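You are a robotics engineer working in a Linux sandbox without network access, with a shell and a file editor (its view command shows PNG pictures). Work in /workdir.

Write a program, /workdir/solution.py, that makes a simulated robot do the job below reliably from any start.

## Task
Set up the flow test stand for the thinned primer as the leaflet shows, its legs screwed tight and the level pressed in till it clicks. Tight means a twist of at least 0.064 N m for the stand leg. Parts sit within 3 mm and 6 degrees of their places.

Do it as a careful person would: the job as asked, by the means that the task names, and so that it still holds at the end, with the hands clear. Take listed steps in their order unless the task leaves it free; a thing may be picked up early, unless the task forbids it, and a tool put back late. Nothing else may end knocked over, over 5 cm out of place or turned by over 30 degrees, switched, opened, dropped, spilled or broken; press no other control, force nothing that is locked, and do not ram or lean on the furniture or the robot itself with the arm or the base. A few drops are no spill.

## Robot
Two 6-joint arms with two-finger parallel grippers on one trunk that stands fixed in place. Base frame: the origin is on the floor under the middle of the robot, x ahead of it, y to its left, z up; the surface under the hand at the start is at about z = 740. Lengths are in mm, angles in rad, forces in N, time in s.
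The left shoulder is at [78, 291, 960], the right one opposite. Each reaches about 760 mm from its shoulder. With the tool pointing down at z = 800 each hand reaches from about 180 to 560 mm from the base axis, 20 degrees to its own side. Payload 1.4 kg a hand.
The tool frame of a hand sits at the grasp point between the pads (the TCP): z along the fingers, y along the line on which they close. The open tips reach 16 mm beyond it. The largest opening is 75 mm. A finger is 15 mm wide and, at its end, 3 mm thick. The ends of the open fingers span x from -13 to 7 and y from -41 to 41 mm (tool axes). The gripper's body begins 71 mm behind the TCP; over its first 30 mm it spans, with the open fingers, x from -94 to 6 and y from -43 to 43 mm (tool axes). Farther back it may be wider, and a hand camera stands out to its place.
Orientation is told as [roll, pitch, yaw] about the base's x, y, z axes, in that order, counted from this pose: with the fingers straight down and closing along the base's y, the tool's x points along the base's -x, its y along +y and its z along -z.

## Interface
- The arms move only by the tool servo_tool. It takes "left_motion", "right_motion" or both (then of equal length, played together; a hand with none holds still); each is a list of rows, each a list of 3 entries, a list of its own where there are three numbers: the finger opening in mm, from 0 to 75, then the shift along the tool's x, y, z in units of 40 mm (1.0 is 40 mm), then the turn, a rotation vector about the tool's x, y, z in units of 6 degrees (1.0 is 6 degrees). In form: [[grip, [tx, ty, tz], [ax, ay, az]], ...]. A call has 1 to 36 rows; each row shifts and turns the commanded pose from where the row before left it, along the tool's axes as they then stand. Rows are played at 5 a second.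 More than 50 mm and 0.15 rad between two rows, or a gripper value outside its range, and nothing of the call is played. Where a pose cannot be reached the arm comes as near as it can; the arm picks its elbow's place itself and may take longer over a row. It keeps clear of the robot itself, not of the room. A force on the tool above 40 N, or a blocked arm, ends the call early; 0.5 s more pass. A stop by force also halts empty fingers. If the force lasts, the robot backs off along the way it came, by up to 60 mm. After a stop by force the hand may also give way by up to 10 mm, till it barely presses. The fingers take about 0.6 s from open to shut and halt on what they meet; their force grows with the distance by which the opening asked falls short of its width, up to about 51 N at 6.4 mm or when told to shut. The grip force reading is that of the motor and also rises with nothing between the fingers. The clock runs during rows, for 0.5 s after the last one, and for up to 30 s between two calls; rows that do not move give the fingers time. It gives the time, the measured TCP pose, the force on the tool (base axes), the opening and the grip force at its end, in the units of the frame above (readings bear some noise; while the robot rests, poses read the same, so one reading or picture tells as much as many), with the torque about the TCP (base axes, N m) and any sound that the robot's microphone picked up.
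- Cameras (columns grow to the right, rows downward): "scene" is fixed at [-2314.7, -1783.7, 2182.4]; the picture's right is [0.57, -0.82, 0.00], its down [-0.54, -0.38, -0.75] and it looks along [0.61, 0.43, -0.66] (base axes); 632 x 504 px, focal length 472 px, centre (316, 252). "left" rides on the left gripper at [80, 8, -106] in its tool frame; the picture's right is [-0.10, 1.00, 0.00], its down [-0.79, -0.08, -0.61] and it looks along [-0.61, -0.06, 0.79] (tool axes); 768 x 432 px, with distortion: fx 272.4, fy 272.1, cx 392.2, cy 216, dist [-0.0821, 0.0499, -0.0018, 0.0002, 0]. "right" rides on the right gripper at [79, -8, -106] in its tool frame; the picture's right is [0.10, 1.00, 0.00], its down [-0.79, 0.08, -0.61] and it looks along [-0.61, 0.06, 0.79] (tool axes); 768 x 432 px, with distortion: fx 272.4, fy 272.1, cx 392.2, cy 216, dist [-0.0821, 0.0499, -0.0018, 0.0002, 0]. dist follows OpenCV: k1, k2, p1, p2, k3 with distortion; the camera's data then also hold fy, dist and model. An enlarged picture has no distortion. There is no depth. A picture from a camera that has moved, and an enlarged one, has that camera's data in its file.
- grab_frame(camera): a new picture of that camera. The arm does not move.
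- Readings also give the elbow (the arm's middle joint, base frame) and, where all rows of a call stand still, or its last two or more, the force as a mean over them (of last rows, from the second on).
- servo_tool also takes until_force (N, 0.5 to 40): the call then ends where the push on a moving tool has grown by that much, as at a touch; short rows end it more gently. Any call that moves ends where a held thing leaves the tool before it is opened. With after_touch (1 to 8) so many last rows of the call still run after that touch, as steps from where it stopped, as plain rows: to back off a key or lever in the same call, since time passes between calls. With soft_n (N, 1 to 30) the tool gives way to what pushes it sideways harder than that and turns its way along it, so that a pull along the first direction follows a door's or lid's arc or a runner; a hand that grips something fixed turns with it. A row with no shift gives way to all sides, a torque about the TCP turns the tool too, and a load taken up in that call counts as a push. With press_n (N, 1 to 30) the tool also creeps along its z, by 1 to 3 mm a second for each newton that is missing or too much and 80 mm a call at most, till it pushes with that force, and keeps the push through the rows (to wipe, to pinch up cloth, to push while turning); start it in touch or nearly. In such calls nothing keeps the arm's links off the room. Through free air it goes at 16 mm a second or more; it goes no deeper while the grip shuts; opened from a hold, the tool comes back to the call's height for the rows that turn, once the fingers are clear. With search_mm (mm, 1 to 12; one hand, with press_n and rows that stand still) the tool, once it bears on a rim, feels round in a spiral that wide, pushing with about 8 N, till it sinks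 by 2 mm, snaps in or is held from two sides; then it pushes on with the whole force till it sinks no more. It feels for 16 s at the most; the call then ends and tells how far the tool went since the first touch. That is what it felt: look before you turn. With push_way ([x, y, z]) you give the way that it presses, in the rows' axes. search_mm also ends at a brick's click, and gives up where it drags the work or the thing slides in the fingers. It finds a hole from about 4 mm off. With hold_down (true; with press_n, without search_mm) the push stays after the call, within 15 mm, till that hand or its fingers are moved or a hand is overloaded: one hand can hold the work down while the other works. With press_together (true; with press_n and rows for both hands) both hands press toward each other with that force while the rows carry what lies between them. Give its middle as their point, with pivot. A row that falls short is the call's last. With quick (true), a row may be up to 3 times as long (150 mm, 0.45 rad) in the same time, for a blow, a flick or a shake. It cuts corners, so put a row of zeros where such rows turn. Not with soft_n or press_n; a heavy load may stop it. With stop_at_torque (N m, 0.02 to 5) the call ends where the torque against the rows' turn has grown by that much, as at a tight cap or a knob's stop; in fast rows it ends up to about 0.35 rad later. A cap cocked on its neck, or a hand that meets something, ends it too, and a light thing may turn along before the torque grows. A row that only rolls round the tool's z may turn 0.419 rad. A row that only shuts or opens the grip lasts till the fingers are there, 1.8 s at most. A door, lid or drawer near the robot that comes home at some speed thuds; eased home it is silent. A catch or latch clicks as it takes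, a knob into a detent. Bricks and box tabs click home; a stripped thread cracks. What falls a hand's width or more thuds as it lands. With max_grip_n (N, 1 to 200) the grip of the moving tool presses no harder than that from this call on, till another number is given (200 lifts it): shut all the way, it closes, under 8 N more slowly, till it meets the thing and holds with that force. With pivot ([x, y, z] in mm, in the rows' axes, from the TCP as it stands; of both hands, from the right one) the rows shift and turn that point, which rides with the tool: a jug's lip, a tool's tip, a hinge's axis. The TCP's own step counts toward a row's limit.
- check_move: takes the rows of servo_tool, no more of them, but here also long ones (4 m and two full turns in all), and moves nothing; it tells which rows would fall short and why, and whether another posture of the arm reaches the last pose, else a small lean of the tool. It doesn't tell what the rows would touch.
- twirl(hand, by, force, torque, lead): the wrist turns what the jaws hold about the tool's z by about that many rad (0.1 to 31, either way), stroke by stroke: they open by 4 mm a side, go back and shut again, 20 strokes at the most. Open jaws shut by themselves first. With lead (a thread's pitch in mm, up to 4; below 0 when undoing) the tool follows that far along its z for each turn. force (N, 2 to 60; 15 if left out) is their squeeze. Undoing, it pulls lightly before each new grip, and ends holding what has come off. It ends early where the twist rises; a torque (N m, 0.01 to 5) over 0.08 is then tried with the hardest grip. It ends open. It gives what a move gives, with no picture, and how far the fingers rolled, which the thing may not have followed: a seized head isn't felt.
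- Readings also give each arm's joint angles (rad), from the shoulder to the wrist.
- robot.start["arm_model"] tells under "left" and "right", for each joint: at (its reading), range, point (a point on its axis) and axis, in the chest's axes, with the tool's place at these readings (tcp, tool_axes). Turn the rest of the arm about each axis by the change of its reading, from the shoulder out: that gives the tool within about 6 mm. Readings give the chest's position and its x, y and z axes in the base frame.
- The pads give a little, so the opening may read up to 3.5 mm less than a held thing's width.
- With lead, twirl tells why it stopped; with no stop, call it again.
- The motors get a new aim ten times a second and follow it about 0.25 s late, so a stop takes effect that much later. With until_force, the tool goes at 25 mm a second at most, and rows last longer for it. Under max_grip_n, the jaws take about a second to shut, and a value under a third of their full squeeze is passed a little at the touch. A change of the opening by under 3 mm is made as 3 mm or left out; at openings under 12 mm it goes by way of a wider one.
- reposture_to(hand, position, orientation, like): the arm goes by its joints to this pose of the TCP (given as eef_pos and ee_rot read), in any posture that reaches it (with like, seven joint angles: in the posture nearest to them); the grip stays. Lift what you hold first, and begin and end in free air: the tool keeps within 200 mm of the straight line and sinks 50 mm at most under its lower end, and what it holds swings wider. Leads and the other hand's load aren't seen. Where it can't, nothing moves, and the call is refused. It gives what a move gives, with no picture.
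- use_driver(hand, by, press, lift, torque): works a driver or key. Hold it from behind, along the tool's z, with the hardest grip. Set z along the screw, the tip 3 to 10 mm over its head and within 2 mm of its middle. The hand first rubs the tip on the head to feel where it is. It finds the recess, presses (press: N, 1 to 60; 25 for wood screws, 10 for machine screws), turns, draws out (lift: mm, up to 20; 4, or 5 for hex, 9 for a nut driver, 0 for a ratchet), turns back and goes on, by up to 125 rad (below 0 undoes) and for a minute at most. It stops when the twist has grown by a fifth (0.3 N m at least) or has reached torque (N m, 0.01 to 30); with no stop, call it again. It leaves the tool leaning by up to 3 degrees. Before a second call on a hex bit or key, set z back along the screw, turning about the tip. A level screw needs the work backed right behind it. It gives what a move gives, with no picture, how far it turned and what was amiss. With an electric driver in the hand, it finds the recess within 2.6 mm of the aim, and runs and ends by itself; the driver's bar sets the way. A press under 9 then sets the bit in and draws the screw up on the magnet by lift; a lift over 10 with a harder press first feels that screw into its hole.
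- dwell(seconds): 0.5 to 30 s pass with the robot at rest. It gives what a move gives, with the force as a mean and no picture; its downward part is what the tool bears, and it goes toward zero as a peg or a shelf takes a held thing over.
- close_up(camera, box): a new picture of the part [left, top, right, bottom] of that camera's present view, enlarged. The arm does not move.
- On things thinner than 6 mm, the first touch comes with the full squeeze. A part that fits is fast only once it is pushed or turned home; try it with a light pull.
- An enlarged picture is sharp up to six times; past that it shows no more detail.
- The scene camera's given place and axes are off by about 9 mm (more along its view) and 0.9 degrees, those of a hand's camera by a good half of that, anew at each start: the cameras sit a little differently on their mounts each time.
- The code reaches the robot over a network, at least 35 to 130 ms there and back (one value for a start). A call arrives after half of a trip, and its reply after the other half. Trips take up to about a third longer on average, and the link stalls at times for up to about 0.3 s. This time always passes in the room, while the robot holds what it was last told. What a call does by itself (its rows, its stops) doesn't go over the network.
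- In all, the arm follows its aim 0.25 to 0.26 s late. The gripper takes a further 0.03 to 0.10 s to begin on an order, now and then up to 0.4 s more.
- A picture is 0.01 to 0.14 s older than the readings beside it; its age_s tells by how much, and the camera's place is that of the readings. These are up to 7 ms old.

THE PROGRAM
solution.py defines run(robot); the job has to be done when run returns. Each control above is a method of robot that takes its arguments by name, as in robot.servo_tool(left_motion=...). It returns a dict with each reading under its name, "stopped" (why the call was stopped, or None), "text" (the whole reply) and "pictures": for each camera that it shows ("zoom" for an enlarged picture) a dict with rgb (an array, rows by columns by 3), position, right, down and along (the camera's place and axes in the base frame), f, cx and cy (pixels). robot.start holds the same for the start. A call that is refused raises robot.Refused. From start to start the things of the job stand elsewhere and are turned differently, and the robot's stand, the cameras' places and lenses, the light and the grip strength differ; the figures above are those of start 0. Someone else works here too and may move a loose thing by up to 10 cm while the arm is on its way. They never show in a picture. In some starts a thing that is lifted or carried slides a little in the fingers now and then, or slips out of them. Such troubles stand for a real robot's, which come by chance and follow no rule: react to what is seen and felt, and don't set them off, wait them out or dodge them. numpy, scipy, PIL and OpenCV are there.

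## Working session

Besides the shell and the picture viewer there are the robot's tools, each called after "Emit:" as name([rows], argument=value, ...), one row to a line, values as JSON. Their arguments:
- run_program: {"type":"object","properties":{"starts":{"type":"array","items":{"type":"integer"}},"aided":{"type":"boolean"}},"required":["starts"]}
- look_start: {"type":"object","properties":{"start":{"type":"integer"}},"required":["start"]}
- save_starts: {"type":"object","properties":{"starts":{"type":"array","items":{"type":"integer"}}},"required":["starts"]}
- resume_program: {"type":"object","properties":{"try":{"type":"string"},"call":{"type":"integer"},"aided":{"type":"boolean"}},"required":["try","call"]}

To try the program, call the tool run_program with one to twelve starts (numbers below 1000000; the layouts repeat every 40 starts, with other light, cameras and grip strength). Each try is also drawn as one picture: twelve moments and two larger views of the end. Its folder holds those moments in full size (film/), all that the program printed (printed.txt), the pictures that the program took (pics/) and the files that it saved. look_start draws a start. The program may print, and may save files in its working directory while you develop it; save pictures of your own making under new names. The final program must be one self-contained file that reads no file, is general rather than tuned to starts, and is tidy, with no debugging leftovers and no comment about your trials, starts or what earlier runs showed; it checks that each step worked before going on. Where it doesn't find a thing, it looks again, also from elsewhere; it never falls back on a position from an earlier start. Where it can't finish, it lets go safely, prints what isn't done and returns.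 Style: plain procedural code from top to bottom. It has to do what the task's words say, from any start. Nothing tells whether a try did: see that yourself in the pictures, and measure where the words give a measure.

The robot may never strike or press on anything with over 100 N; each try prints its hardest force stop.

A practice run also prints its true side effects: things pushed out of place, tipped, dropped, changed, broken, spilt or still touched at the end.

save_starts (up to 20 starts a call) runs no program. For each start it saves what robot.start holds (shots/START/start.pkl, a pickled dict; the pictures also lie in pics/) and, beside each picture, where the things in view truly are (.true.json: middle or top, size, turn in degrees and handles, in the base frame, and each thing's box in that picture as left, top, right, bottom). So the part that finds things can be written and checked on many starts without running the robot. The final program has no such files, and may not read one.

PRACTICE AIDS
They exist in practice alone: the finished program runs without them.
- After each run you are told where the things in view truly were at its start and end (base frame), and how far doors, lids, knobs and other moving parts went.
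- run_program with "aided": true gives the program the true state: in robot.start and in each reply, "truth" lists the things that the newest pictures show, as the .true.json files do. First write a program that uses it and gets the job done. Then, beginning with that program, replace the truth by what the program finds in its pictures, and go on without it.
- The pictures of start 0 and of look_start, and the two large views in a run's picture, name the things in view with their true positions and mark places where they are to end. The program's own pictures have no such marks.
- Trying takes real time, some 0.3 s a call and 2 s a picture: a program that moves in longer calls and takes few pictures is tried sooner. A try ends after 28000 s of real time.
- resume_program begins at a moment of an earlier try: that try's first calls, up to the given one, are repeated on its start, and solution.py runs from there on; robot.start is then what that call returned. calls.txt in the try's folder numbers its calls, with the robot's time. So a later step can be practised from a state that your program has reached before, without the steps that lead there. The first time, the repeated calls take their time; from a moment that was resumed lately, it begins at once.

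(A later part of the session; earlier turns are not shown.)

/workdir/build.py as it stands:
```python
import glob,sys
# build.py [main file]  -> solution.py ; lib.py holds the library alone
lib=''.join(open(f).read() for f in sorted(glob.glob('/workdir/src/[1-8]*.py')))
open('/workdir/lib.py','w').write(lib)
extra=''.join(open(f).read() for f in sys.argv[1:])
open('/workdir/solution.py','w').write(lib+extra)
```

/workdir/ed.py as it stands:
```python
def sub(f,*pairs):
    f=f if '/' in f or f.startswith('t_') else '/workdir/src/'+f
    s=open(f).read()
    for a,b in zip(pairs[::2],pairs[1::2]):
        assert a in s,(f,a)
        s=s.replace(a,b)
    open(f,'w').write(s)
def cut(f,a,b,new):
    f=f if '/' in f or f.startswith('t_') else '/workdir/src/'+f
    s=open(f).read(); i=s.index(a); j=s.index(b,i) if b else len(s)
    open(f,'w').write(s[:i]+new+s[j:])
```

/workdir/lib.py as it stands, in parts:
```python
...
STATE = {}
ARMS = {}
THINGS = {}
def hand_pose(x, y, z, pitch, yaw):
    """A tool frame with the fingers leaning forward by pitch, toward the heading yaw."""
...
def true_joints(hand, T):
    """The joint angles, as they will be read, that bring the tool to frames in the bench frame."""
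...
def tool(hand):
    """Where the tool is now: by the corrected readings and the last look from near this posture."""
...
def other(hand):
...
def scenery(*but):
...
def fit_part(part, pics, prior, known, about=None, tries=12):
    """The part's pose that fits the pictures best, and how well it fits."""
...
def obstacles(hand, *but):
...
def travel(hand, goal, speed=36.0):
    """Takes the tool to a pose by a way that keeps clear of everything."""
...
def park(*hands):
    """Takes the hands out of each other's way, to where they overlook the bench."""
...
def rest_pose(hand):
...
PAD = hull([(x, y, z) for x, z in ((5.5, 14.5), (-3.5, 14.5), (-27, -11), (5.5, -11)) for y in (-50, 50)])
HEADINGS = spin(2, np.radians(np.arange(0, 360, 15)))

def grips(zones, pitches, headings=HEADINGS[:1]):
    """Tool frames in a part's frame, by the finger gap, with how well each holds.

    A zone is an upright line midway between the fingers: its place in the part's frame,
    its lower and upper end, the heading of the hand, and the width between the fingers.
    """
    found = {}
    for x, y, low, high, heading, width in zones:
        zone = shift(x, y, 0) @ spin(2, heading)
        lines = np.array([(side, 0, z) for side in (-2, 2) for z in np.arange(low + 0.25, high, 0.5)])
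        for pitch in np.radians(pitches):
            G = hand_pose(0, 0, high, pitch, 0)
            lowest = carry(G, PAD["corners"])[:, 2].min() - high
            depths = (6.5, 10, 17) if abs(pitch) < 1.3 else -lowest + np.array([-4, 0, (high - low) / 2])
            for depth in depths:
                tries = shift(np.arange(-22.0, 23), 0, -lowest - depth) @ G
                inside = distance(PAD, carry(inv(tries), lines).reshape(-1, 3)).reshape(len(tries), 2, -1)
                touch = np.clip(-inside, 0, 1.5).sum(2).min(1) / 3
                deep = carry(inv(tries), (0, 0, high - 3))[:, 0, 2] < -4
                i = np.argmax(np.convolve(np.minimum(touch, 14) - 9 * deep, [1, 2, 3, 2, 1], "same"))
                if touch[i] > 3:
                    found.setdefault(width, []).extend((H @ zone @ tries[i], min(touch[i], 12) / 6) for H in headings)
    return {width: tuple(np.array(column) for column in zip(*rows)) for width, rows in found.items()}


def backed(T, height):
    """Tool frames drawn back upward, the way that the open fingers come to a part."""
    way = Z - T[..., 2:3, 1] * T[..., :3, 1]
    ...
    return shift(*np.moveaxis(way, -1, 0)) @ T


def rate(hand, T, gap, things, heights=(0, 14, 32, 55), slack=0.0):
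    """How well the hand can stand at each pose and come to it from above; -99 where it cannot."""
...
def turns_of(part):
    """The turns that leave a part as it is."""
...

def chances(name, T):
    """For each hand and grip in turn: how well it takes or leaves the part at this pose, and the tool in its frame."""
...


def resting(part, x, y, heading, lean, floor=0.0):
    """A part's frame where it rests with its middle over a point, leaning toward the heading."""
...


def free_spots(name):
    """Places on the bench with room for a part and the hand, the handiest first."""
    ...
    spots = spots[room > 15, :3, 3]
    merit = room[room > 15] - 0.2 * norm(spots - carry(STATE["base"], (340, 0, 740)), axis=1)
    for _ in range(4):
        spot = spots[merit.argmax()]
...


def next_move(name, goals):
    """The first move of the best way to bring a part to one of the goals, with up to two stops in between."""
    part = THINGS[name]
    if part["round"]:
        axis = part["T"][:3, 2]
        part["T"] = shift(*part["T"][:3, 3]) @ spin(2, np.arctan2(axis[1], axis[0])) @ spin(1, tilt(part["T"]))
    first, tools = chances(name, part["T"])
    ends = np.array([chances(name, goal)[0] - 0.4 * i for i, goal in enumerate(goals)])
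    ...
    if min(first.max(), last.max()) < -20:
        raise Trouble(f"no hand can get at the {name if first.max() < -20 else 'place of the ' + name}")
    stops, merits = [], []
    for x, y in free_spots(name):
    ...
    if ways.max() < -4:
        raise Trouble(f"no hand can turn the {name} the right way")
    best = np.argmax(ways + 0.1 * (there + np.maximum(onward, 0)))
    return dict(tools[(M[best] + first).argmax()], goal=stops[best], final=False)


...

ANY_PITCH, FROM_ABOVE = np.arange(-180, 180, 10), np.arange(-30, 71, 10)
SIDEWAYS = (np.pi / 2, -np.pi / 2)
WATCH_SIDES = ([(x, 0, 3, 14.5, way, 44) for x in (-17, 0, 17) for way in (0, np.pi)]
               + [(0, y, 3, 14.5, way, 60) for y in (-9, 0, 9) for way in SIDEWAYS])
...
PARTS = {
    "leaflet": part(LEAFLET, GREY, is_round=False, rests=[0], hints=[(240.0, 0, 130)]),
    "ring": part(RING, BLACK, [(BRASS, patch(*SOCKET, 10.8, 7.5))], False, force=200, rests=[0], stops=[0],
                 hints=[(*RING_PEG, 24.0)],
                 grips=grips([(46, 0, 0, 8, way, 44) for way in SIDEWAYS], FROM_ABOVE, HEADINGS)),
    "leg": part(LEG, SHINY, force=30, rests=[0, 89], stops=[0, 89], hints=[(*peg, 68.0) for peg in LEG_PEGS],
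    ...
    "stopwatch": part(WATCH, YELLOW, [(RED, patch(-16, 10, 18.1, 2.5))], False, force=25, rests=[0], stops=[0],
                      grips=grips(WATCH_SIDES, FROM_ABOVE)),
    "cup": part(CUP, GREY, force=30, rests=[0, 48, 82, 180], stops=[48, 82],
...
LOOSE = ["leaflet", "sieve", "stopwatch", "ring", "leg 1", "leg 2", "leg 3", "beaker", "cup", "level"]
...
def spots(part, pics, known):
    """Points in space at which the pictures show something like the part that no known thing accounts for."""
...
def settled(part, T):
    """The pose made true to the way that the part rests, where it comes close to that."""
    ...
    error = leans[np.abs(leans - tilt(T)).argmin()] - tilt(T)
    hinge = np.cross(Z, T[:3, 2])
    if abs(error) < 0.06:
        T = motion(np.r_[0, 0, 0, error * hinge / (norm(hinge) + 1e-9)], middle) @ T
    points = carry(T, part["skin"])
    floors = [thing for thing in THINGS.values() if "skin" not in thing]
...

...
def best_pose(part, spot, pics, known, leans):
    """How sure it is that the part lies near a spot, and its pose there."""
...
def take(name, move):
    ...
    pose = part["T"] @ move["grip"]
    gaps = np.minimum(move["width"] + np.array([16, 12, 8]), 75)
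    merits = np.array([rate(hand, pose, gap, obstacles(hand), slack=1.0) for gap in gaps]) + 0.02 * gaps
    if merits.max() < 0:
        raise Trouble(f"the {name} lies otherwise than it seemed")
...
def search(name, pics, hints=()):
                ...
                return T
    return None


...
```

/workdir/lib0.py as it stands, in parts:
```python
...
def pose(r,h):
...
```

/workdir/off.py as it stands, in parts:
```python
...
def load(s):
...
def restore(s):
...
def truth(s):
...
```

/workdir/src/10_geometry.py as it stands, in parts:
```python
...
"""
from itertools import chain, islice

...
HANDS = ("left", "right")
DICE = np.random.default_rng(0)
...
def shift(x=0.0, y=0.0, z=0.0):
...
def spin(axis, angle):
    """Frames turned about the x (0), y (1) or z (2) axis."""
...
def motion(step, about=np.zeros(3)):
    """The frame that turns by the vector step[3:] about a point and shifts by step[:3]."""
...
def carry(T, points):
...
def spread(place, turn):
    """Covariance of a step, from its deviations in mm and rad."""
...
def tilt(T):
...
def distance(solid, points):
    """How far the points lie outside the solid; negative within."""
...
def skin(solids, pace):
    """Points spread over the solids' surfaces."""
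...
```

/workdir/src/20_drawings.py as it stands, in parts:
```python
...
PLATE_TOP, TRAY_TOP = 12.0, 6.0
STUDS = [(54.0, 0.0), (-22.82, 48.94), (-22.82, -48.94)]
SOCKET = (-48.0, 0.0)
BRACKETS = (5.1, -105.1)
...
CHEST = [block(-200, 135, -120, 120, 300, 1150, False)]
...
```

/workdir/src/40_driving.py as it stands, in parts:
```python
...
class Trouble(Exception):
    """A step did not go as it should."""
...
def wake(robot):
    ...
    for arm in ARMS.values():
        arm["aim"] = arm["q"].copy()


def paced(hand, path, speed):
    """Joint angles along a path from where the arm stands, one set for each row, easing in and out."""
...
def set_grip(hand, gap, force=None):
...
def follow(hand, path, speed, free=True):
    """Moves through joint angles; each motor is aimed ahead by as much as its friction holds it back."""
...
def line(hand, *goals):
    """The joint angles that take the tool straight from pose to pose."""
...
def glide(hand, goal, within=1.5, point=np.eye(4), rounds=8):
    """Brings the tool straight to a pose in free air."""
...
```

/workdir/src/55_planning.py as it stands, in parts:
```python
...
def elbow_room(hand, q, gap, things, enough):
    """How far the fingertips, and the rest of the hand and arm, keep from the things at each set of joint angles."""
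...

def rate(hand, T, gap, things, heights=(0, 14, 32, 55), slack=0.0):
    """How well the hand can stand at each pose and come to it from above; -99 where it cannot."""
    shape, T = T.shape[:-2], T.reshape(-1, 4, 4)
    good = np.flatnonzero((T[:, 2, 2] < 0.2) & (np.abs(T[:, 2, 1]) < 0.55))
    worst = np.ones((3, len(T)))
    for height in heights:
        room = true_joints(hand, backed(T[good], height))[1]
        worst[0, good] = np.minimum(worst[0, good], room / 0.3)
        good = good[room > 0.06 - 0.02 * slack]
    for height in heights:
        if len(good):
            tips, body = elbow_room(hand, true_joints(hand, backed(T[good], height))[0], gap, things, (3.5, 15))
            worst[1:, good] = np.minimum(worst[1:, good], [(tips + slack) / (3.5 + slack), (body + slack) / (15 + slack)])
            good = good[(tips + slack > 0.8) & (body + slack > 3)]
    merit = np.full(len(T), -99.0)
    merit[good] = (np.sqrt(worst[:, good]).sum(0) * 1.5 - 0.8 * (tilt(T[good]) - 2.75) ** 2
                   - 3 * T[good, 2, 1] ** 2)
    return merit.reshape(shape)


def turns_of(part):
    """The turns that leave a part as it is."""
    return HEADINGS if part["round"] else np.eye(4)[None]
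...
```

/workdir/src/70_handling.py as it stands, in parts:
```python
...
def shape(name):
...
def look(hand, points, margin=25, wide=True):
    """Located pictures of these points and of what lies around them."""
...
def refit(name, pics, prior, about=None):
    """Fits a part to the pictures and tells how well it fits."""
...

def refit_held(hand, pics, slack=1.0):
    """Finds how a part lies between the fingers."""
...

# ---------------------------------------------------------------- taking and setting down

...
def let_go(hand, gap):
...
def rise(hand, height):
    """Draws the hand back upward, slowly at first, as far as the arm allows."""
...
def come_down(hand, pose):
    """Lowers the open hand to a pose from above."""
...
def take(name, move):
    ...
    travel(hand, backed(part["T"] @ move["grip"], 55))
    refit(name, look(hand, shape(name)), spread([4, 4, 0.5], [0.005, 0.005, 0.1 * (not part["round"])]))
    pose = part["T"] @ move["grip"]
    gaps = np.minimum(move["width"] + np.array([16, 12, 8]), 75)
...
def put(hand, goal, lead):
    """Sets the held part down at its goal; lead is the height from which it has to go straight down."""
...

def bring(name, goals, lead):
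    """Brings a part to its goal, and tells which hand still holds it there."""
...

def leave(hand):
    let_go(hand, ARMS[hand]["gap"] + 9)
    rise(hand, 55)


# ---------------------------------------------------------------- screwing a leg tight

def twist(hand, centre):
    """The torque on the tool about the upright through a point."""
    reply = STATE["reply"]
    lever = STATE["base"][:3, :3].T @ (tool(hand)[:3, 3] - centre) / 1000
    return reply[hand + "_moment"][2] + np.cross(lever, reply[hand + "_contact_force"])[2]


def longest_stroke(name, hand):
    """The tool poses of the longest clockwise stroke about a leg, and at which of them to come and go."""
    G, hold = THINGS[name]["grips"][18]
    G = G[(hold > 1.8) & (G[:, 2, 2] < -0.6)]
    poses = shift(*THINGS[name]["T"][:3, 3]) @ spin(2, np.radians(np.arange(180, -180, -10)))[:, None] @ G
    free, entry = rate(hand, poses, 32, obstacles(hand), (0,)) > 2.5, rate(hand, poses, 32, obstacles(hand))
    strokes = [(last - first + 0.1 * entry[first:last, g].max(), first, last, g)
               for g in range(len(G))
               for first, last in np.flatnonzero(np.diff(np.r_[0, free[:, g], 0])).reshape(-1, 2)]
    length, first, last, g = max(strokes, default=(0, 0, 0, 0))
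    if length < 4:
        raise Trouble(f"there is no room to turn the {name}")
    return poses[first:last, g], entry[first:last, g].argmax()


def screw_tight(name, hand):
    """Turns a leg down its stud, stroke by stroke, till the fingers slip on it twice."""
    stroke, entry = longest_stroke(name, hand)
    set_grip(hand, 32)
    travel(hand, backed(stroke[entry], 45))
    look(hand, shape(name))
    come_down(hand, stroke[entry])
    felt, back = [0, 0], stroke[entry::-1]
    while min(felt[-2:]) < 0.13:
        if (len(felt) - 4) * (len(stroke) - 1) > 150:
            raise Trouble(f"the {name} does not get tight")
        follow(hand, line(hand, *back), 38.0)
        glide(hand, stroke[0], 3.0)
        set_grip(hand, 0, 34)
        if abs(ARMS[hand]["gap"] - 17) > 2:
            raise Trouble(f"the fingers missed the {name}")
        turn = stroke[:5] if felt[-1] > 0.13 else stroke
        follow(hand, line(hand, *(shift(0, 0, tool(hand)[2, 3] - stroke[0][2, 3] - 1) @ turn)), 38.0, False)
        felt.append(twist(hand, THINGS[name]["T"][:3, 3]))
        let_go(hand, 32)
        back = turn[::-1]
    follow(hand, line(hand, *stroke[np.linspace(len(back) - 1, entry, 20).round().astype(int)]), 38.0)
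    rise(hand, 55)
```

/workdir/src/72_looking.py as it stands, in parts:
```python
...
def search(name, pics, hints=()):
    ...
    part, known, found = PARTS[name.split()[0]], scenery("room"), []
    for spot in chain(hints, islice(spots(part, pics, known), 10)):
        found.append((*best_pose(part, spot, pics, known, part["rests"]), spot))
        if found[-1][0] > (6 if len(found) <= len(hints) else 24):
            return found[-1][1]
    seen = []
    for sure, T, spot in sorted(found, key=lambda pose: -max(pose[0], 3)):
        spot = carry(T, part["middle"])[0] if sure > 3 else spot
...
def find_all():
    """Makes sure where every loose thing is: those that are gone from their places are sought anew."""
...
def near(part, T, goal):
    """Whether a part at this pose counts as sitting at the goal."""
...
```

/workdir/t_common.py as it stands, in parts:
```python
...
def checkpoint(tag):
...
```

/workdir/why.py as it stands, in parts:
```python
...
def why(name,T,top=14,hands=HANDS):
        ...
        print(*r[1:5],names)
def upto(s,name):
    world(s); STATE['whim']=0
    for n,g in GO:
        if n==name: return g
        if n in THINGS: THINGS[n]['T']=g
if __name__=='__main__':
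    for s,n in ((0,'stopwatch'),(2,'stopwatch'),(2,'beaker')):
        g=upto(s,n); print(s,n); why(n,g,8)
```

```bash
cd /workdir; python3 - <<'EOF'
from ed import *
sub('72_looking.py','''    for spot in chain(hints, islice(spots(part, pics, known), 10)):
        found.append((*best_pose(part, spot, pics, known, part["rests"]), spot))
        if found[-1][0] > (6 if len(found) <= len(hints) else 24):
            return found[-1][1]
''','''    for spot in chain(hints, islice(spots(part, pics, known), 10)):
        found.append((*best_pose(part, spot, pics, known, part["rests"]), spot))
        sure, T, _ = max(found, key=lambda pose: pose[0])
        if sure > (4.5 if len(found) <= len(hints) else 24 if len(found) > 3 else 45):
            return T
''')
sub('40_driving.py','''            arm["aim"] = arm["q"].copy()
            raise''','''            arm["aim"] = arm["q"].copy()
            if "left the tool" in reply["stopped"]:
                arm["holds"] = None
            raise''')
cut('70_handling.py','def refit_held','# ---------------------------------------------------------------- taking','''def refit_held(hand, pics, slack):
    """Finds how a part lies between the fingers."""
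    name, _ = ARMS[hand]["holds"]
    part, T = THINGS[name], tool(hand)
    axes = np.kron(np.eye(2), T[:3, :3])
    fits = []
    for loose in (slack, 5.0):
        prior = axes @ spread(loose * np.array([2, 0.6, 2]), loose * np.array([0.01, 0.04, 0.01])) @ axes.T
        fits.append(fit_part(part, pics, prior, scenery(name), T[:3, 3], 24))
        if fits[0][1] > 0.42:
            break
    part["T"], quality = fits[-1] if fits[-1][1] > fits[0][1] + 0.05 else fits[0]
    ARMS[hand]["holds"] = name, inv(T) @ part["T"]
    if quality < 0.2:
        raise Trouble(f"the {name} is not to be seen between the fingers")
    return quality


def inspect(name, hand, prior):
    """Looks closely at a part that rests near the hand."""
    pics = look(hand, shape(name))
    if refit(name, pics, prior) < 0.27:
        raise Trouble(f"the {name} is not where it should be")
    THINGS[name]["T"] = settled(THINGS[name], THINGS[name]["T"])
    refit(name, pics, spread([1.5, 1.5, 0.1], [0.002, 0.002, 0.02]))
    return pics


''')
sub('70_handling.py','''    refit(name, look(hand, shape(name)), spread([4, 4, 0.5], [0.005, 0.005, 0.1 * (not part["round"])]))
''','''    inspect(name, hand, spread([4, 4, 1], [0.02, 0.02, 0.1]))
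''')
cut('70_handling.py','def bring(','# ---------------------------------------------------------------- screwing','''def leave(hand):
    let_go(hand, ARMS[hand]["gap"] + 9)
    rise(hand, 55)


def lay_down(hand):
    """Sets the held part on a free spot, in a way that it rests if the hand allows, or else as it hangs."""
    name, grasp = ARMS[hand]["holds"]
    part, headings = THINGS[name], np.radians(np.arange(0, 360, 30))
    leans = [(lean, 0) for lean in np.radians(part["stops"])] + [(tilt(tool(hand) @ grasp), up) for up in (0, 8, 20)]
    for lean, up in leans:
        goals = np.concatenate([resting(part, x, y, headings, lean, up) for x, y in free_spots(name)])
        merit = rate(hand, goals[:, None] @ turns_of(part) @ inv(grasp), ARMS[hand]["gap"] + 8,
                     obstacles(hand, name), slack=1.0).max(1)
        if merit.max() > 0:
            return put(hand, goals[merit.argmax()], 0)


def free_hands():
    """Lays down what the hands hold, and draws them back."""
    for hand, arm in ARMS.items():
        try:
            if arm["holds"] and arm["gap"] > 0.8:
                rise(hand, 30)
                lay_down(hand)
        except Trouble:
            pass
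        try:
            if arm["holds"] or tool(hand)[2, 3] < 210:
                leave(hand)
        except Trouble:
            pass


''')
open('/workdir/src/80_job.py','w').write('''

# ---------------------------------------------------------------- the job

def watch_drops():
    """The ways to let the stopwatch go in its brackets: flat, or on one edge where a leg crowds the hand."""
    return [shift(*BRACKETS, 14 + up) @ shift(0, -21.5, 0) @ spin(0, lean) @ shift(0, 21.5 + 3.5 * lean, 0)
            for up, lean in ((0, 0), (2.5, 0), (0.7, 0.14), (3, 0.14))]


# The leaflet's steps: the part, its place, the poses in which to let it go, and how far it has to go straight down.
STEPS = [(f"leg {i + 1}", shift(*stud, 13.5), [shift(*stud, 15)], 9.5)
         for i, stud in enumerate([STUDS[0], STUDS[2], STUDS[1]])] + [
    ("stopwatch", shift(*BRACKETS, 12), watch_drops(), 7),
    ("beaker", shift(0, 0, 12), [shift(0, 0, 14), shift(0, 0, 16)], 6),
    ("ring", shift(0, 0, 122), [shift(0, 0, 122)], 14),
    ("level", shift(*SOCKET, 125.5), [shift(*SOCKET, 127)], 7),
    ("cup", shift(0, 0, 80), [shift(0, 0, 80.5), shift(0, 0, 84)], 51),
    ("sieve", shift(0, 0, 134), [shift(0, 0, 134.5)], 13)]


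def plan(name, goals):
    """The next move for a part, or for another one that lies in its way."""
    try:
        return dict(next_move(name, goals), name=name)
    except Trouble:
        ends = [THINGS[name]["T"][:3, 3], goals[0][:3, 3]]
        for blocker in [step[0] for step in STEPS if step[0] != name and not THINGS[step[0]].get("placed")]:
            if norm(ends - THINGS[blocker]["T"][:3, 3], axis=1).min() > 200:
                continue
            part = THINGS.pop(blocker)
            try:
                try:
                    next_move(name, goals)
                finally:
                    THINGS[blocker] = part
                stops = [resting(part, x, y, heading, lean) for x, y in free_spots(blocker)
                         if norm(np.array(ends)[:, :2] - (x, y), axis=1).min() > 130
                         for lean in np.radians(part["stops"]) for heading in np.radians([0, 90, 180, 270])]
                return dict(next_move(blocker, stops), name=blocker, final=False)
            except (Trouble, ValueError):
                continue
        raise


def bring(name, place, goals, lead):
    """Makes one move that brings a part nearer to its place."""
    park(*HANDS)
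    move = plan(name, goals)
    name, hand = move["name"], move["hand"]
    take(name, move)
    put(hand, move["goal"], lead if move["final"] else 0)
    leave(hand)
    if move["final"]:
        THINGS[name]["T"] = shift(*place[:3, 3]) @ facing_turn(THINGS[name])
    inspect(name, hand, spread(2.5, 0.06))
    if move["final"] and near(THINGS[name], THINGS[name]["T"], place):
        THINGS[name].update(T=place, placed=True)
''')
sub('80_job.py','shift(*place[:3, 3]) @ facing_turn(THINGS[name])','place')
open('/workdir/src/80_job.py','a').write('''

def fasten(name):
    """Screws a leg tight, or presses the level in."""
    part = THINGS[name]
    if name == "level":
        press_level()
    else:
        screw_tight(name)
        part.update(T=shift(*part["T"][:2, 3], PLATE_TOP), fixed=True)
    part["fast"] = True


def undone():
    """The steps that are still to do."""
    def done(name):
        part = THINGS.get(name, {})
        return part.get("placed") and (part.get("fast") or not name.startswith(("leg", "level")))

    return [step for step in STEPS if not done(step[0])]


def work():
    """Takes the steps in their order; after any trouble it frees the hands and finds the parts anew."""
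    setbacks, unsure = 0, "level" not in THINGS
    for _ in range(50):
        try:
            if unsure:
                find_all()
                unsure = False
            if not undone():
                return
            step = undone()[0]
            if THINGS[step[0]].get("placed"):
                fasten(step[0])
                STATE["whim"] = 0.0
            else:
                bring(*step)
            checkpoint(step[0].replace(" ", ""))
        except Trouble as trouble:
            setbacks, unsure = setbacks + 1, True
            STATE["whim"] = min(STATE["whim"] + 0.3, 1.5)
            free_hands()
            if setbacks > 3:
                raise
''')
cut('70_handling.py','def longest_stroke','XXXXX' if False else None,'''def longest_stroke(name, hand):
    """The longest clockwise stroke about a leg: its merit, the hand, the tool poses, and at which to come and go."""
    G, hold = THINGS[name]["grips"][18]
    G = G[(hold > 1.8) & (G[:, 2, 2] < -0.6)]
    poses = shift(*THINGS[name]["T"][:3, 3]) @ spin(2, np.radians(np.arange(180, -180, -10)))[:, None] @ G
    things = scenery() + [dict(solids=CHEST, T=STATE["base"])]
    free, entry = rate(hand, poses, 32, things, (0,)) > 2.5, rate(hand, poses, 32, things)
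    strokes = [(last - first + 0.1 * entry[first:last, g].max(), first, last, g)
               for g in range(len(G))
               for first, last in np.flatnonzero(np.diff(np.r_[0, free[:, g], 0])).reshape(-1, 2)]
    length, first, last, g = max(strokes, default=(0, 0, 1, 0))
    return length + 3 * STATE["whim"] * DICE.normal(), hand, poses[first:last, g], entry[first:last, g].argmax()


def screw_tight(name):
    """Turns a leg down its stud, stroke by stroke, till the fingers slip on it twice."""
    _, hand, stroke, entry = max((longest_stroke(name, hand) for hand in HANDS), key=lambda choice: choice[0])
    if len(stroke) < 4:
        raise Trouble(f"there is no room to turn the {name}")
    park(other(hand))
    set_grip(hand, 32)
    travel(hand, backed(stroke[entry], 45))
    look(hand, shape(name))
    come_down(hand, stroke[entry])
    felt, back = [0, 0], stroke[entry::-1]
    while min(felt[-2:]) < 0.13:
        if (len(felt) - 4) * (len(stroke) - 1) > 150:
            raise Trouble(f"the {name} does not get tight")
        follow(hand, line(hand, *back), 38.0)
        glide(hand, stroke[0], 3.0)
        set_grip(hand, 0, 34)
        if abs(ARMS[hand]["gap"] - 17) > 2:
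            raise Trouble(f"the fingers missed the {name}")
        turn = stroke[:5] if felt[-1] > 0.13 else stroke
        follow(hand, line(hand, *(shift(0, 0, tool(hand)[2, 3] - stroke[0][2, 3] - 1) @ turn)), 38.0, False)
        felt.append(twist(hand, THINGS[name]["T"][:3, 3]))
        let_go(hand, 32)
        back = turn[::-1]
    follow(hand, line(hand, *stroke[np.linspace(len(back) - 1, entry, 20).round().astype(int)]), 38.0)
    rise(hand, 55)
    probe = dict(THINGS[name], T=shift(0, 0, -1.5) @ THINGS[name]["T"])
    T, quality = fit_part(probe, look(hand, shape(name)), spread([1, 1, 2], 0.01), scenery(name))
    if quality < 0.27 or T[2, 3] > PLATE_TOP + 1.8:
        raise Trouble(f"the {name} is not down on the plate")
''')
EOF
python3 build.py; cat > pl.py <<'EOF'

from off import *
def world(s,found=False):
    pics=restore(s); t=truth(s); STATE['whim']=0
    for h in HANDS:
        ARMS[h]['q']=true_joints(h,rest_pose(h))[0]; ARMS[h]['aim']=ARMS[h]['q'].copy(); ARMS[h]['holds']=None
    for n,k,h in (('stopwatch','stopwatch',9),('beaker','catch beaker',30),('cup','flow cup',33),('sieve','paint sieve',14),('level','bubble level',10.5)):
        if k in t:
            a=t[k]; THINGS[n]=dict(PARTS[n],T=shift(*a['at'])@spin(2,np.radians(a['yaw']+90))@spin(1,np.radians(a['tilt']))@shift(0,0,-h))
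    THINGS['ring']=dict(PARTS['ring'],T=shift(10,190,18))
    for i in range(3): THINGS['leg %d'%(i+1)]=dict(PARTS['leg'],T=shift(-150,140+50*i,6))
    if found:
        for n,T in pickle.load(open('/tmp/found%d.pkl'%s,'rb')).items(): THINGS[n]=dict(PARTS[n.split()[0]],T=T)
    return pics
def desc(T):
    h = np.arctan2(-T[0, 1], T[1, 1]); M = spin(2, -h) @ T
    return "p%d h%d" % (np.degrees(np.arctan2(M[0, 2], -M[2, 2])), np.degrees(h))
def plan_all(names=None):
    out=[]
    for n,place,goals,lead in STEPS:
        for k in range(5):
            if names and n not in names: break
            t=time.time()
            try: p=plan(n,goals)
            except Trouble as e: out.append('%s FAIL %s'%(n,e)); break
            m=p['name']
            out.append('%s %s%d %s%s'%(m,p['hand'][0],p['width'],desc(THINGS[m]['T']@p['grip']),'' if p['final'] else ' VIA %d,%d t%d'%(*p['goal'][:2,3],np.degrees(tilt(p['goal']))))+(' %.0fs'%(time.time()-t) if time.time()-t>5 else ''))
            THINGS[m]['T']=p['goal']
            if p['final']: break
        THINGS[n].update(T=place,placed=True)
    return out
if __name__=='__main__':
  for s in map(int,sys.argv[1:]):
    world(s,True); print(s,' | '.join(plan_all()),flush=True)
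EOF
(python3 pl.py 0 1 2 3 4 5 6 7 8 9 > /tmp/a.txt 2>&1 & python3 pl.py 10 11 12 13 14 15 16 17 18 19 > /tmp/b.txt 2>&1; wait); cat /tmp/a.txt /tmp/b.txt
```

```text
0 leg 1 l18 p29 h-108 | leg 2 l18 p29 h-28 | leg 3 l18 p-20 h-78 | stopwatch r60 p10 h67 | beaker l2 p30 h79 | ring l44 p19 h-15 | level r22 p-30 h-32 | cup r58 p30 h84 | sieve r58 p17 h-92
1 leg 1 l18 p39 h58 | leg 2 l18 p29 h-15 | leg 3 l18 p20 h83 | stopwatch r60 p29 h65 | beaker l2 p29 h-112 | ring l44 p29 h0 | level l22 p30 h-139 | cup r58 p39 h-3 | sieve r58 p27 h91
2 leg 1 r18 p50 h95 | leg 2 l18 p49 h-21 | leg 3 l18 p39 h-39 | stopwatch r44 p20 h124 | beaker l2 p49 h-98 | ring l44 p39 h-44 | level FAIL no hand can get at the level | cup r58 p50 h-74 | sieve r58 p50 h30
3 leg 1 l18 p29 h-88 | leg 2 l18 p20 h85 | leg 3 l18 p20 h27 | stopwatch l60 p29 h-56 VIA -190,30 t0 | stopwatch l44 p40 h-90 | beaker l2 p29 h85 | ring l44 p19 h-14 | level l22 p20 h-92 | cup l58 p30 h25 | sieve l58 p29 h-124
4 leg 1 l18 p50 h-19 | leg 2 l18 p39 h-93 | leg 3 l18 p29 h-92 | stopwatch r44 p19 h14 | beaker r2 p49 h107 | ring l44 p39 h-29 | level FAIL no hand can get at the level | cup l58 p40 h-43 | sieve r58 p50 h-7
5 leg 1 l18 p29 h-111 | leg 2 l18 p20 h67 | leg 3 l18 p-20 h-68 | stopwatch r60 p-10 h7 | beaker l52 p10 h-53 | ring l44 p19 h-45 | level r22 p29 h28 | cup l58 p20 h-28 | sieve r58 p30 h7
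6 leg 1 l18 p20 h49 | leg 2 l18 p20 h38 | leg 3 l18 p-20 h-78 | stopwatch l44 p29 h-96 VIA -170,-110 t0 | stopwatch r60 p29 h149 | beaker l52 p10 h-91 | ring l44 p19 h-59 | level l22 p-20 h93 | cup r58 p40 h96 | sieve r58 p40 h1
7 leg 1 l18 p39 h-93 | leg 2 l18 p39 h-87 | leg 3 l18 p29 h-100 | stopwatch r60 p30 h85 | beaker r2 p30 h3 | ring l44 p29 h0 | level r22 p-29 h-26 | cup r58 p29 h68 | sieve r58 p28 h-93
8 leg 1 l18 p29 h-85 | leg 2 l18 p20 h45 | leg 3 l18 p20 h46 | stopwatch l44 p40 h-93 | beaker l2 p29 h48 | ring l44 p19 h-14 | level l22 p30 h-73 | cup r58 p-12 h-99 | sieve r58 p50 h6
9 leg 1 l18 p20 h30 | leg 2 l18 p-20 h-99 | leg 3 l18 p-20 h84 | stopwatch r60 p30 h-84 | beaker l52 p0 h38 | ring l44 p19 h-60 | level l22 p-19 h-119 | cup r58 p49 h29 | sieve l58 p20 h-53
10 leg 1 l18 p20 h71 | leg 2 l18 p20 h16 | leg 3 l18 p-20 h-68 | stopwatch l60 p20 h32 | beaker l52 p9 h-5 | ring l44 p19 h-60 | level l22 p39 h5 | cup r58 p39 h-36 | sieve r58 p40 h-77
11 leg 1 l18 p20 h21 | leg 2 l18 p-20 h-66 | leg 3 l18 p-20 h-63 | stopwatch l44 p10 h-3 VIA -150,-50 t0 | stopwatch l60 p10 h29 | beaker r2 p29 h116 | ring l44 p19 h-45 | level l22 p-20 h45 | cup r58 p40 h-51 | sieve l58 p20 h-21
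12 leg 1 l18 p39 h-90 | leg 2 l18 p39 h-93 | leg 3 l18 p29 h-82 | stopwatch r60 p30 h-13 | beaker l2 p30 h12 | ring l44 p29 h0 | level r22 p30 h-91 | cup r58 p39 h16 | sieve r58 p27 h96
13 leg 1 l18 p39 h-96 | leg 2 l18 p29 h-90 | leg 3 l18 p20 h23 | stopwatch r44 p20 h38 | beaker l2 p29 h67 | ring l44 p29 h14 | level r22 p49 h37 | cup l58 p29 h-98 | sieve r58 p40 h-72
14 leg 1 l18 p29 h-109 | leg 2 l18 p20 h44 | leg 3 l18 p20 h-34 | stopwatch r60 p-10 h82 | beaker l52 p10 h-65 | ring l44 p19 h-44 | level FAIL no hand can get at the level | cup r58 p-2 h-89 | sieve r58 p30 h-88
15 leg 1 r18 p39 h105 | leg 2 l18 p39 h55 | leg 3 l18 p29 h80 | stopwatch r60 p10 h-27 | beaker r2 p30 h-40 | ring l44 p29 h0 | level r22 p39 h23 | cup r58 p30 h110 | sieve r58 p40 h8
16 leg 1 l18 p40 h-17 | leg 2 l18 p29 h-72 | leg 3 l18 p29 h-70 | stopwatch r44 p40 h92 | beaker l2 p29 h31 | ring l44 p29 h15 | level l22 p29 h-95 | cup l58 p18 h-75 | sieve r58 p20 h-29 VIA -190,-90 t0 | sieve l58 p40 h0
17 leg 1 r18 p50 h98 | leg 2 l18 p39 h-96 | leg 3 l18 p29 h-94 | stopwatch r44 p0 h6 VIA -190,-90 t0 | stopwatch r44 p19 h119 | beaker l2 p49 h41 | ring l44 p39 h-29 | level r22 p39 h71 | cup FAIL no hand can get at the cup | sieve r58 p50 h56
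18 leg 1 l18 p20 h41 | leg 2 l18 p20 h-60 | leg 3 l18 p-20 h93 | stopwatch l44 p10 h-136 | beaker l52 p10 h8 | ring l44 p19 h-45 | level l22 p-20 h85 | cup r58 p38 h-14 | sieve l58 p40 h-55
19 leg 1 l18 p50 h-17 | leg 2 l18 p39 h-93 | leg 3 l18 p29 h-78 | stopwatch r44 p29 h24 | beaker l2 p30 h-123 | ring l44 p39 h-59 | level FAIL no hand can get at the level | cup l58 p39 h-114 | sieve r58 p50 h-1
```

```bash
cd /workdir; python3 - <<'EOF'
from ed import *
cut('55_planning.py','def rate(','def turns_of','''def rate(hand, T, gap, things, heights=(0, 14, 32, 55), slack=0.0):
    """How well the hand can stand at each pose and come to it from above; -99 where it cannot."""
    shape, T = T.shape[:-2], T.reshape(-1, 4, 4)
    good = np.flatnonzero((T[:, 2, 2] < 0.2) & (np.abs(T[:, 2, 1]) < 0.55))
    worst = np.ones((3, len(T)))
    for height in heights:
        room = true_joints(hand, backed(T[good], height))[1]
        worst[0, good] = np.minimum(worst[0, good], room / 0.3)
        good = good[room > 0.06 - 0.02 * slack]
    for height in heights:
        if len(good):
            tips, body = elbow_room(hand, true_joints(hand, backed(T[good], height))[0], gap, things, (3.5, 15))
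            worst[1:, good] = np.minimum(worst[1:, good], [(tips + slack) / (3.5 + slack), (body + slack) / (15 + slack)])
            good = good[(tips + slack > 0.8) & (body + slack > 3)]
    wrist = true_joints(hand, T[good])[0][:, 4:]
    merit = np.full(len(T), -99.0)
    merit[good] = (np.sqrt(worst[:, good]).sum(0) * 1.5 - 0.8 * (tilt(T[good]) - 2.75) ** 2
                   - 3 * T[good, 2, 1] ** 2 - wrist ** 2 @ [0.2, 0.05])
    return merit.reshape(shape)


''')
cut('why.py'.join(['./','']),'def upto',None,'''def upto(s,name):
    world(s,True)
    for n,g,_,_ in STEPS:
        if n==name: return g
        if n in THINGS: THINGS[n].update(T=g,placed=True)
if __name__=='__main__':
    for s,n in ((2,'level'),(4,'level'),(14,'level'),(19,'level'),(17,'cup')):
        world(s,True); print(s,n,THINGS[n]['T'][:3,3],THINGS[n]['T'][:3,2],THINGS['leaflet']['T'][:3,3]); why(n,THINGS[n]['T'],7)
''')
EOF
python3 build.py; python3 why.py
```

```text
2 level [ -78.45 -235.31    6.02] [ 0. -0.  1.] [262.44  -2.64   0.05]
right 22 p29 h-29 x -83 z 35.3 hold 0.5 room 1.07 tips 0.4 body 15.0 ['holders']
right 22 p49 h-29 x -85 z 30.1 hold 1.1 room 0.92 tips 0.3 body 14.1 ['holders']
right 22 p49 h-29 x -85 z 33.6 hold 0.6 room 0.92 tips 0.2 body 15.0 ['holders']
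right 22 p49 h-14 x -85 z 33.6 hold 0.6 room 0.83 tips 0.2 body 15.0 ['holders']
right 22 p39 h-29 x -84 z 31.2 hold 1.1 room 1.05 tips 0.2 body 15.0 ['holders']
right 22 p39 h-29 x -84 z 34.7 hold 0.5 room 1.05 tips 0.2 body 15.0 ['holders']
right 22 p-10 h-29 x -78 z 34.9 hold 0.8 room 0.00 tips 0.2 body 4.3 ['holders']
4 level [ -60.91 -232.75   17.  ] [-0.87 -0.5   0.  ] [212.89 -94.2    0.04]
right 22 p10 h30 x -73 z 16.0 hold 1.8 room 0.62 tips -2.6 body 8.2 ['holders', 'room']
right 22 p50 h30 x -81 z 20.9 hold 1.4 room 0.92 tips -2.7 body -0.8 ['holders', 'room']
right 22 p0 h30 x -73 z 15.0 hold 1.8 room 0.29 tips -3.0 body -1.8 ['holders', 'room']
right 22 p50 h30 x -82 z 21.0 hold 1.4 room 0.85 tips -3.3 body 5.0 ['holders']
right 22 p-10 h30 x -74 z 23.8 hold 1.9 room 0.05 tips -3.3 body 1.7 ['holders']
right 22 p0 h30 x -82 z 15.0 hold 1.9 room 0.34 tips -3.7 body 2.2 ['holders', 'room']
right 22 p-11 h30 x -75 z 23.1 hold 1.9 room 0.20 tips -3.8 body -3.7 ['holders', 'room', 'cup']
14 level [120.99  49.55  21.75] [ 0.08  0.05 -1.  ] [ 271.01 -114.58    0.04]
left 22 p55 h15 x 117 z 6.9 hold 2.0 room 0.91 tips -7.7 body -23.2 ['plate', 'room']
right 22 p55 h15 x 117 z 6.9 hold 2.0 room 0.41 tips -7.7 body -23.2 ['plate', 'room']
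right 22 p55 h30 x 118 z 6.8 hold 2.0 room 0.55 tips -7.3 body -23.3 ['plate', 'room']
left 22 p55 h30 x 118 z 6.8 hold 2.0 room 0.73 tips -7.3 body -23.3 ['plate', 'room']
right 22 p55 h44 x 119 z 6.8 hold 2.0 room 0.54 tips -7.5 body -23.4 ['plate', 'room']
left 22 p55 h44 x 119 z 6.8 hold 2.0 room 0.33 tips -7.5 body -23.4 ['plate', 'room']
right 22 p54 h59 x 120 z 6.9 hold 2.0 room 0.38 tips -8.0 body -22.7 ['plate', 'room']
19 level [123.63 -27.48   0.02] [0. 0. 1.] [271.96 -82.44   0.03]
left 22 p59 h-15 x 116 z 26.0 hold 0.6 room 0.30 tips 3.5 body -15.3 ['plate', 'room']
left 22 p59 h0 x 116 z 26.0 hold 0.6 room 0.11 tips 3.5 body -15.3 ['plate', 'room']
left 22 p59 h-30 x 117 z 26.0 hold 0.6 room 0.31 tips 3.5 body -15.3 ['plate', 'room']
left 22 p59 h-45 x 118 z 26.0 hold 0.6 room 0.13 tips 3.5 body -15.3 ['plate', 'leg tray', 'room']
right 22 p59 h29 x 117 z 26.0 hold 0.6 room 0.19 tips 3.5 body -15.3 ['plate', 'room']
right 22 p59 h14 x 116 z 26.0 hold 0.6 room 0.14 tips 3.5 body -15.3 ['plate', 'room']
right 22 p59 h44 x 118 z 26.0 hold 0.6 room 0.06 tips 3.5 body -15.3 ['plate', 'room']
17 cup [130.43   2.61   3.85] [-0.74 -0.11  0.67] [282.02 -15.91   0.05]
left 58 p55 h33 x 75 z 52.6 hold 0.8 room 0.26 tips 3.5 body 10.9 []
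right 58 p43 h-21 x 76 z 53.3 hold 1.0 room 0.37 tips 3.5 body 15.0 []
right 58 p43 h-21 x 79 z 51.0 hold 1.5 room 0.34 tips 3.5 body 15.0 []
right 58 p53 h-21 x 74 z 52.7 hold 0.8 room 0.63 tips 3.5 body 15.0 []
right 58 p53 h-21 x 77 z 50.4 hold 1.3 room 0.59 tips 3.5 body 13.3 []
right 58 p46 h-9 x 76 z 53.3 hold 1.0 room 0.26 tips 3.5 body 15.0 []
right 58 p46 h-9 x 79 z 51.0 hold 1.5 room 0.23 tips 3.5 body 15.0 []
```

```bash
cd /workdir; python3 - <<'EOF'
from ed import *
cut('55_planning.py','def grips(','def backed','''def grips(zones, ways=(0,), headings=HEADINGS[:1]):
    """Tool frames in a part's frame, by the finger gap, with how well each holds.

    A zone is a line along the part's axis, midway between the fingers: its place in the part's frame,
    its lower and upper end, the heading of the hand, and the width between the fingers.
    The ways are the tilts of the part (degrees) for which the hand comes from above.
    """
    found = {}
    for (x, y, low, high, heading, width), way in product(zones, np.radians(ways)):
        zone = shift(x, y, (low + high) / 2) @ spin(2, heading) @ spin(1, -way)
        half = (high - low) / 2
        lines = carry(spin(1, way), [(side, 0, z) for side in (-2, 2) for z in np.arange(0.25 - half, half, 0.5)])
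        top = abs(np.cos(way)) * half
        for pitch, depth in product(np.radians(np.arange(-30, 71, 10)), (6.5, 10, 17) if top > 1 else (4.5, 8, 14)):
            G = hand_pose(0, 0, 0, pitch, 0)
            tries = shift(np.arange(-22.0, 23), 0, top - depth - carry(G, PAD["corners"])[:, 2].min()) @ G
            inside = distance(PAD, carry(inv(tries), lines).reshape(-1, 3)).reshape(len(tries), 2, -1)
            touch = np.clip(-inside, 0, 1.5).sum(2).min(1) / 3
            deep = carry(inv(tries), (0, 0, top - 3))[:, 0, 2] < -4
            i = np.argmax(np.convolve(np.minimum(touch, 14) - 9 * deep, [1, 2, 3, 2, 1], "same"))
            if touch[i] > 3:
                found.setdefault(width, []).extend((H @ zone @ tries[i], min(touch[i], 12) / 6) for H in headings)
    return {width: tuple(np.array(column) for column in zip(*rows)) for width, rows in found.items()}


def slanted_grips(part):
    """Pinches across a small part with the hand far forward and rolled, so that its camera clears the bench."""
    points, found = carry(part["T"], skin(part["solids"], 2)), {}
    for pitch, heading, roll in product(range(45, 76, 5), range(-45, 46, 15), range(-70, 71, 10)):
        T = hand_pose(0, 0, 0, np.radians(pitch), np.radians(heading)) @ spin(2, np.radians(roll))
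        own = points @ T[:3, :3]
        a, b = (own[side * own[:, 1] > (side * own[:, 1]).max() - 0.4].mean(0) for side in (1, -1))
        if norm((a - b)[::2]) < 0.4 * (a - b)[1]:
            found.setdefault(round((a - b)[1]), []).extend(
                (inv(part["T"]) @ T @ shift(*(a + b) / 2 - (-1, 0, ahead)), 1 - ahead / 5) for ahead in (4, 8))
    return {width: tuple(np.array(column) for column in zip(*rows)) for width, rows in found.items()}


''')
sub('55_planning.py','(np.abs(T[:, 2, 1]) < 0.55))','(np.abs(T[:, 2, 1]) < 0.55 + 0.3 * slack))',
 '''    merit[good] = (np.sqrt(worst[:, good]).sum(0) * 1.5 - 0.8 * (tilt(T[good]) - 2.75) ** 2
                   - 3 * T[good, 2, 1] ** 2''','''    merit[good] = (np.sqrt(worst[:, good]).sum(0) * 1.5 - 0.8 * (tilt(T[good]) - 2.75) ** 2
                   - 2 * T[good, 2, 1] ** 2''')
cut('55_planning.py','def chances(','def resting','''def chances(name, T, spare=8, slack=0.0, choice=None):
    """For each hand and grip in turn: how well it takes or leaves the part at this pose, and the tool in its frame."""
    part, merits, tools = THINGS[name], [], []
    for hand, (width, (G, hold)) in product(HANDS, (choice or part["grips"]).items()):
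        G = G[None] if choice else turns_of(part)[:, None] @ G
        merit = rate(hand, T @ G, width + spare, obstacles(hand, name) + [dict(part, T=T)], slack=slack) + hold / 2
        merits.append(merit.max(0))
        tools += [dict(hand=hand, width=width, grip=G[turn, i]) for i, turn in enumerate(merit.argmax(0))]
    return np.concatenate(merits) + STATE["whim"] * DICE.normal(size=len(tools)) / 3, tools


def any_grip(name):
    """The best way to get hold of a part that is hard to get at."""
    part = THINGS[name]
    for spare, slack, slanted in ((8, 0, False), (5, 1, False), (7, 1, True), (5, 2.5, False), (5, 2.5, True)):
        if not slanted or part["size"] < 20:
            merits, tools = chances(name, part["T"], spare, slack, slanted_grips(part) if slanted else None)
            if merits.max() > -20:
                return tools[merits.argmax()]
    raise Trouble(f"no hand can get at the {name}")


''')
sub('55_planning.py','''    """The first move of the best way to bring a part to one of the goals, with up to two stops in between."""
    part = THINGS[name]
    if part["round"]:
        axis = part["T"][:3, 2]
        part["T"] = shift(*part["T"][:3, 3]) @ spin(2, np.arctan2(axis[1], axis[0])) @ spin(1, tilt(part["T"]))
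''','''    """The first move of the best way to bring a part to one of the goals, with up to two stops in between."""
    part = THINGS[name]
''','''        raise Trouble(f"no hand can get at the {name if first.max() < -20 else 'place of the ' + name}")
''','''        return None
''','''        raise Trouble(f"no hand can turn the {name} the right way")
''','''        return None
''','''    merit = room[room > 15] - 0.2 * norm(spots - carry(STATE["base"], (340, 0, 740)), axis=1)
''','''    merit = (room[room > 15] - 0.2 * norm(spots - carry(STATE["base"], (340, 0, 740)), axis=1)
             + 10 * STATE["whim"] * DICE.normal(size=len(spots)))
''')
sub('10_geometry.py','chain, islice','chain, islice, product')
sub('58_parts.py','ANY_PITCH, FROM_ABOVE = np.arange(-180, 180, 10), np.arange(-30, 71, 10)','ANY_WAY = (0, 90, 180, 270)','ANY_PITCH','ANY_WAY',', FROM_ABOVE, HEADINGS)',', headings=HEADINGS)','WATCH_SIDES, FROM_ABOVE','WATCH_SIDES')
sub('60_finding.py','''    hinge = np.cross(Z, T[:3, 2])
    if abs(error) < 0.06:
        T = motion(np.r_[0, 0, 0, error * hinge / (norm(hinge) + 1e-9)], middle) @ T
''','''    heading = spin(2, np.arctan2(T[1, 2], T[0, 2]))
    if abs(error) < 0.06:
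        T = motion(np.r_[0, 0, 0, error * heading[:3, 1]], middle) @ T
    if part["round"]:
        T = shift(*T[:3, 3]) @ heading @ spin(1, tilt(T))
''')
cut('80_job.py','def plan(','def fasten','''def fetch(name):
    """Takes a part out of the way, or out of a tight corner, to a free spot."""
    park(*HANDS)
    move = any_grip(name)
    take(name, move)
    lay_down(move["hand"])
    leave(move["hand"])
    inspect(name, move["hand"], spread(2.5, 0.06))


def within_reach(name, poses, changes):
    """Whether a hand gets to the part at one of the poses, once other parts have moved to the given ones."""
    before = {key: THINGS[key]["T"] for key in changes}
    for key in changes:
        THINGS[key]["T"] = changes[key]
    merit = max(chances(name, T)[0].max() for T in poses)
    for key in changes:
        THINGS[key]["T"] = before[key]
    return merit > 1.5


def hindrance(name, goals):
    """The part that has to be fetched before this one can be brought to its goals: another one, or itself."""
    for other_name, *_ in STEPS:
        if other_name != name and not THINGS[other_name].get("placed"):
            away = {other_name: shift(0, 0, -500)}
            if any(within_reach(name, poses, away) and not within_reach(name, poses, {})
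                   for poses in ([THINGS[name]["T"]], goals)):
                return other_name
    return name


def cut_off():
    """The parts that no hand would reach once the steps before theirs are done."""
    return [name for i, (name, *_) in enumerate(STEPS)
            if i > 2 and not within_reach(name, [THINGS[name]["T"]], {step[0]: step[1] for step in STEPS[:i]})]


def bring(name, place, goals, lead):
    """Makes one move that brings a part nearer to its place."""
    park(*HANDS)
    move = next_move(name, goals)
    if move is None:
        return fetch(hindrance(name, goals))
    hand, part = move["hand"], THINGS[name]
    take(name, move)
    put(hand, move["goal"], lead if move["final"] else 0)
    leave(hand)
    if move["final"]:
        part["T"] = place
    inspect(name, hand, spread(2.5, 0.06))
    if near(part, part["T"], place):
        part.update(T=place, placed=True)


''')
cut('./pl.py','def plan_all','if __name__','''def sim_fetch(n,out):
    t=time.time(); p=any_grip(n); h=p['hand']; P=THINGS[n]; T=P['T']@p['grip']
    ARMS[h].update(holds=(n,inv(p['grip'])),gap=p['width'],q=true_joints(h,backed(T,55))[0]); ARMS[h]['aim']=ARMS[h]['q']
    G=[]; lib.put=lambda hand,g,l: G.append(g); lay_down(h)
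    out.append('FETCH %s %s%d %s roll %d -> %d,%d,%d t%d %.0fs'%(n,h[0],p['width'],desc(T),np.degrees(np.arcsin(T[2,1])),*G[0][:3,3],np.degrees(tilt(G[0])),time.time()-t))
    P['T']=settled(P,G[0]); ARMS[h].update(holds=None,q=true_joints(h,rest_pose(h))[0]); ARMS[h]['aim']=ARMS[h]['q']
def plan_all(names=None):
    out=[]
    try:
      for n in cut_off(): sim_fetch(n,out)
      for n,place,goals,lead in STEPS:
        for k in range(5):
            if names and n not in names: break
            t=time.time(); p=next_move(n,goals); m=n
            if p is None: sim_fetch(hindrance(n,goals),out); continue
            out.append('%s %s%d %s%s'%(m,p['hand'][0],p['width'],desc(THINGS[m]['T']@p['grip']),' > '+desc(p['goal']@p['grip']).split()[0]*(tilt(THINGS[m]['T'])>.3) if p['final'] else ' VIA %d,%d t%d'%(*p['goal'][:2,3],np.degrees(tilt(p['goal']))))+(' %.0fs'%(time.time()-t) if time.time()-t>5 else ''))
            THINGS[m]['T']=p['goal']
            if p['final']: break
        THINGS[n].update(T=place,placed=True)
    except Trouble as e: out.append('FAIL %s'%e)
    return [o.replace(' > ',' ') for o in out]
''')
sub('./pl.py',"THINGS[n]=dict(PARTS[n.split()[0]],T=T)","THINGS[n]=dict(PARTS[n.split()[0]],T=T)\n        for n in LOOSE[1:]: THINGS[n]['T']=settled(THINGS[n],THINGS[n]['T'])")
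sub('70_handling.py','''    gaps = np.minimum(move["width"] + np.array([16, 12, 8]), 75)
    merits = np.array([rate(hand, pose, gap, obstacles(hand), slack=1.0) for gap in gaps]) + 0.02 * gaps
    if merits.max() < 0:''','''    gaps = np.minimum(move["width"] + np.array([16, 12, 8, 5]), 75)
    merits = np.array([rate(hand, pose, gap, obstacles(hand), slack=3.0) for gap in gaps]) + 0.02 * gaps
    if merits.max() < -20:''')
EOF
time python3 build.py; time python3 -c "
import lib
print({k:{w:len(g[0]) for w,g in p['grips'].items()} for k,p in lib.PARTS.items() if 'grips' in p})"
(python3 pl.py 0 1 2 3 4 5 6 7 8 9 > /tmp/a.txt 2>&1 & python3 pl.py 10 11 12 13 14 15 16 17 18 19 > /tmp/b.txt 2>&1; wait); cat /tmp/a.txt /tmp/b.txt
```

```text
{'ring': {44: 1584}, 'leg': {18: 128}, 'sieve': {58: 128}, 'stopwatch': {44: 198, 60: 198}, 'cup': {58: 128}, 'beaker': {52: 128, 2: 256}, 'level': {22: 128}}
Traceback (most recent call last):
  File "/workdir/pl.py", line 42, in <module>
    world(s,True); print(s,' | '.join(plan_all()),flush=True)
                                      ~~~~~~~~^^
  File "/workdir/pl.py", line 34, in plan_all
    out.append('%s %s%d %s%s'%(m,p['hand'][0],p['width'],desc(THINGS[m]['T']@p['grip']),' > '+desc(p['goal']@p['grip']).split()[0]*(tilt(THINGS[m]['T'])>.3) if p['final'] else ' VIA %d,%d t%d'%(*p['goal'][:2,3],np.degrees(tilt(p['goal']))))+(' %.0fs'%(time.time()-t) if time.time()-t>5 else ''))
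                                                                                              ~~~~~~~~~~~~~~~~~~~~~~~~~~~~~~~~~~~~^^~~~~~~~~~~~~~~~~~~~~~~~~
TypeError: can't multiply sequence by non-int of type 'numpy.bool'
Traceback (most recent call last):
  File "/workdir/pl.py", line 42, in <module>
    world(s,True); print(s,' | '.join(plan_all()),flush=True)
                                      ~~~~~~~~^^
  File "/workdir/pl.py", line 34, in plan_all
    out.append('%s %s%d %s%s'%(m,p['hand'][0],p['width'],desc(THINGS[m]['T']@p['grip']),' > '+desc(p['goal']@p['grip']).split()[0]*(tilt(THINGS[m]['T'])>.3) if p['final'] else ' VIA %d,%d t%d'%(*p['goal'][:2,3],np.degrees(tilt(p['goal']))))+(' %.0fs'%(time.time()-t) if time.time()-t>5 else ''))
                                                                                              ~~~~~~~~~~~~~~~~~~~~~~~~~~~~~~~~~~~~^^~~~~~~~~~~~~~~~~~~~~~~~~
TypeError: can't multiply sequence by non-int of type 'numpy.bool'
real	0m0.032s
user	0m0.019s
sys	0m0.010s

real	0m1.404s
user	0m1.504s
sys	0m0.040s
```

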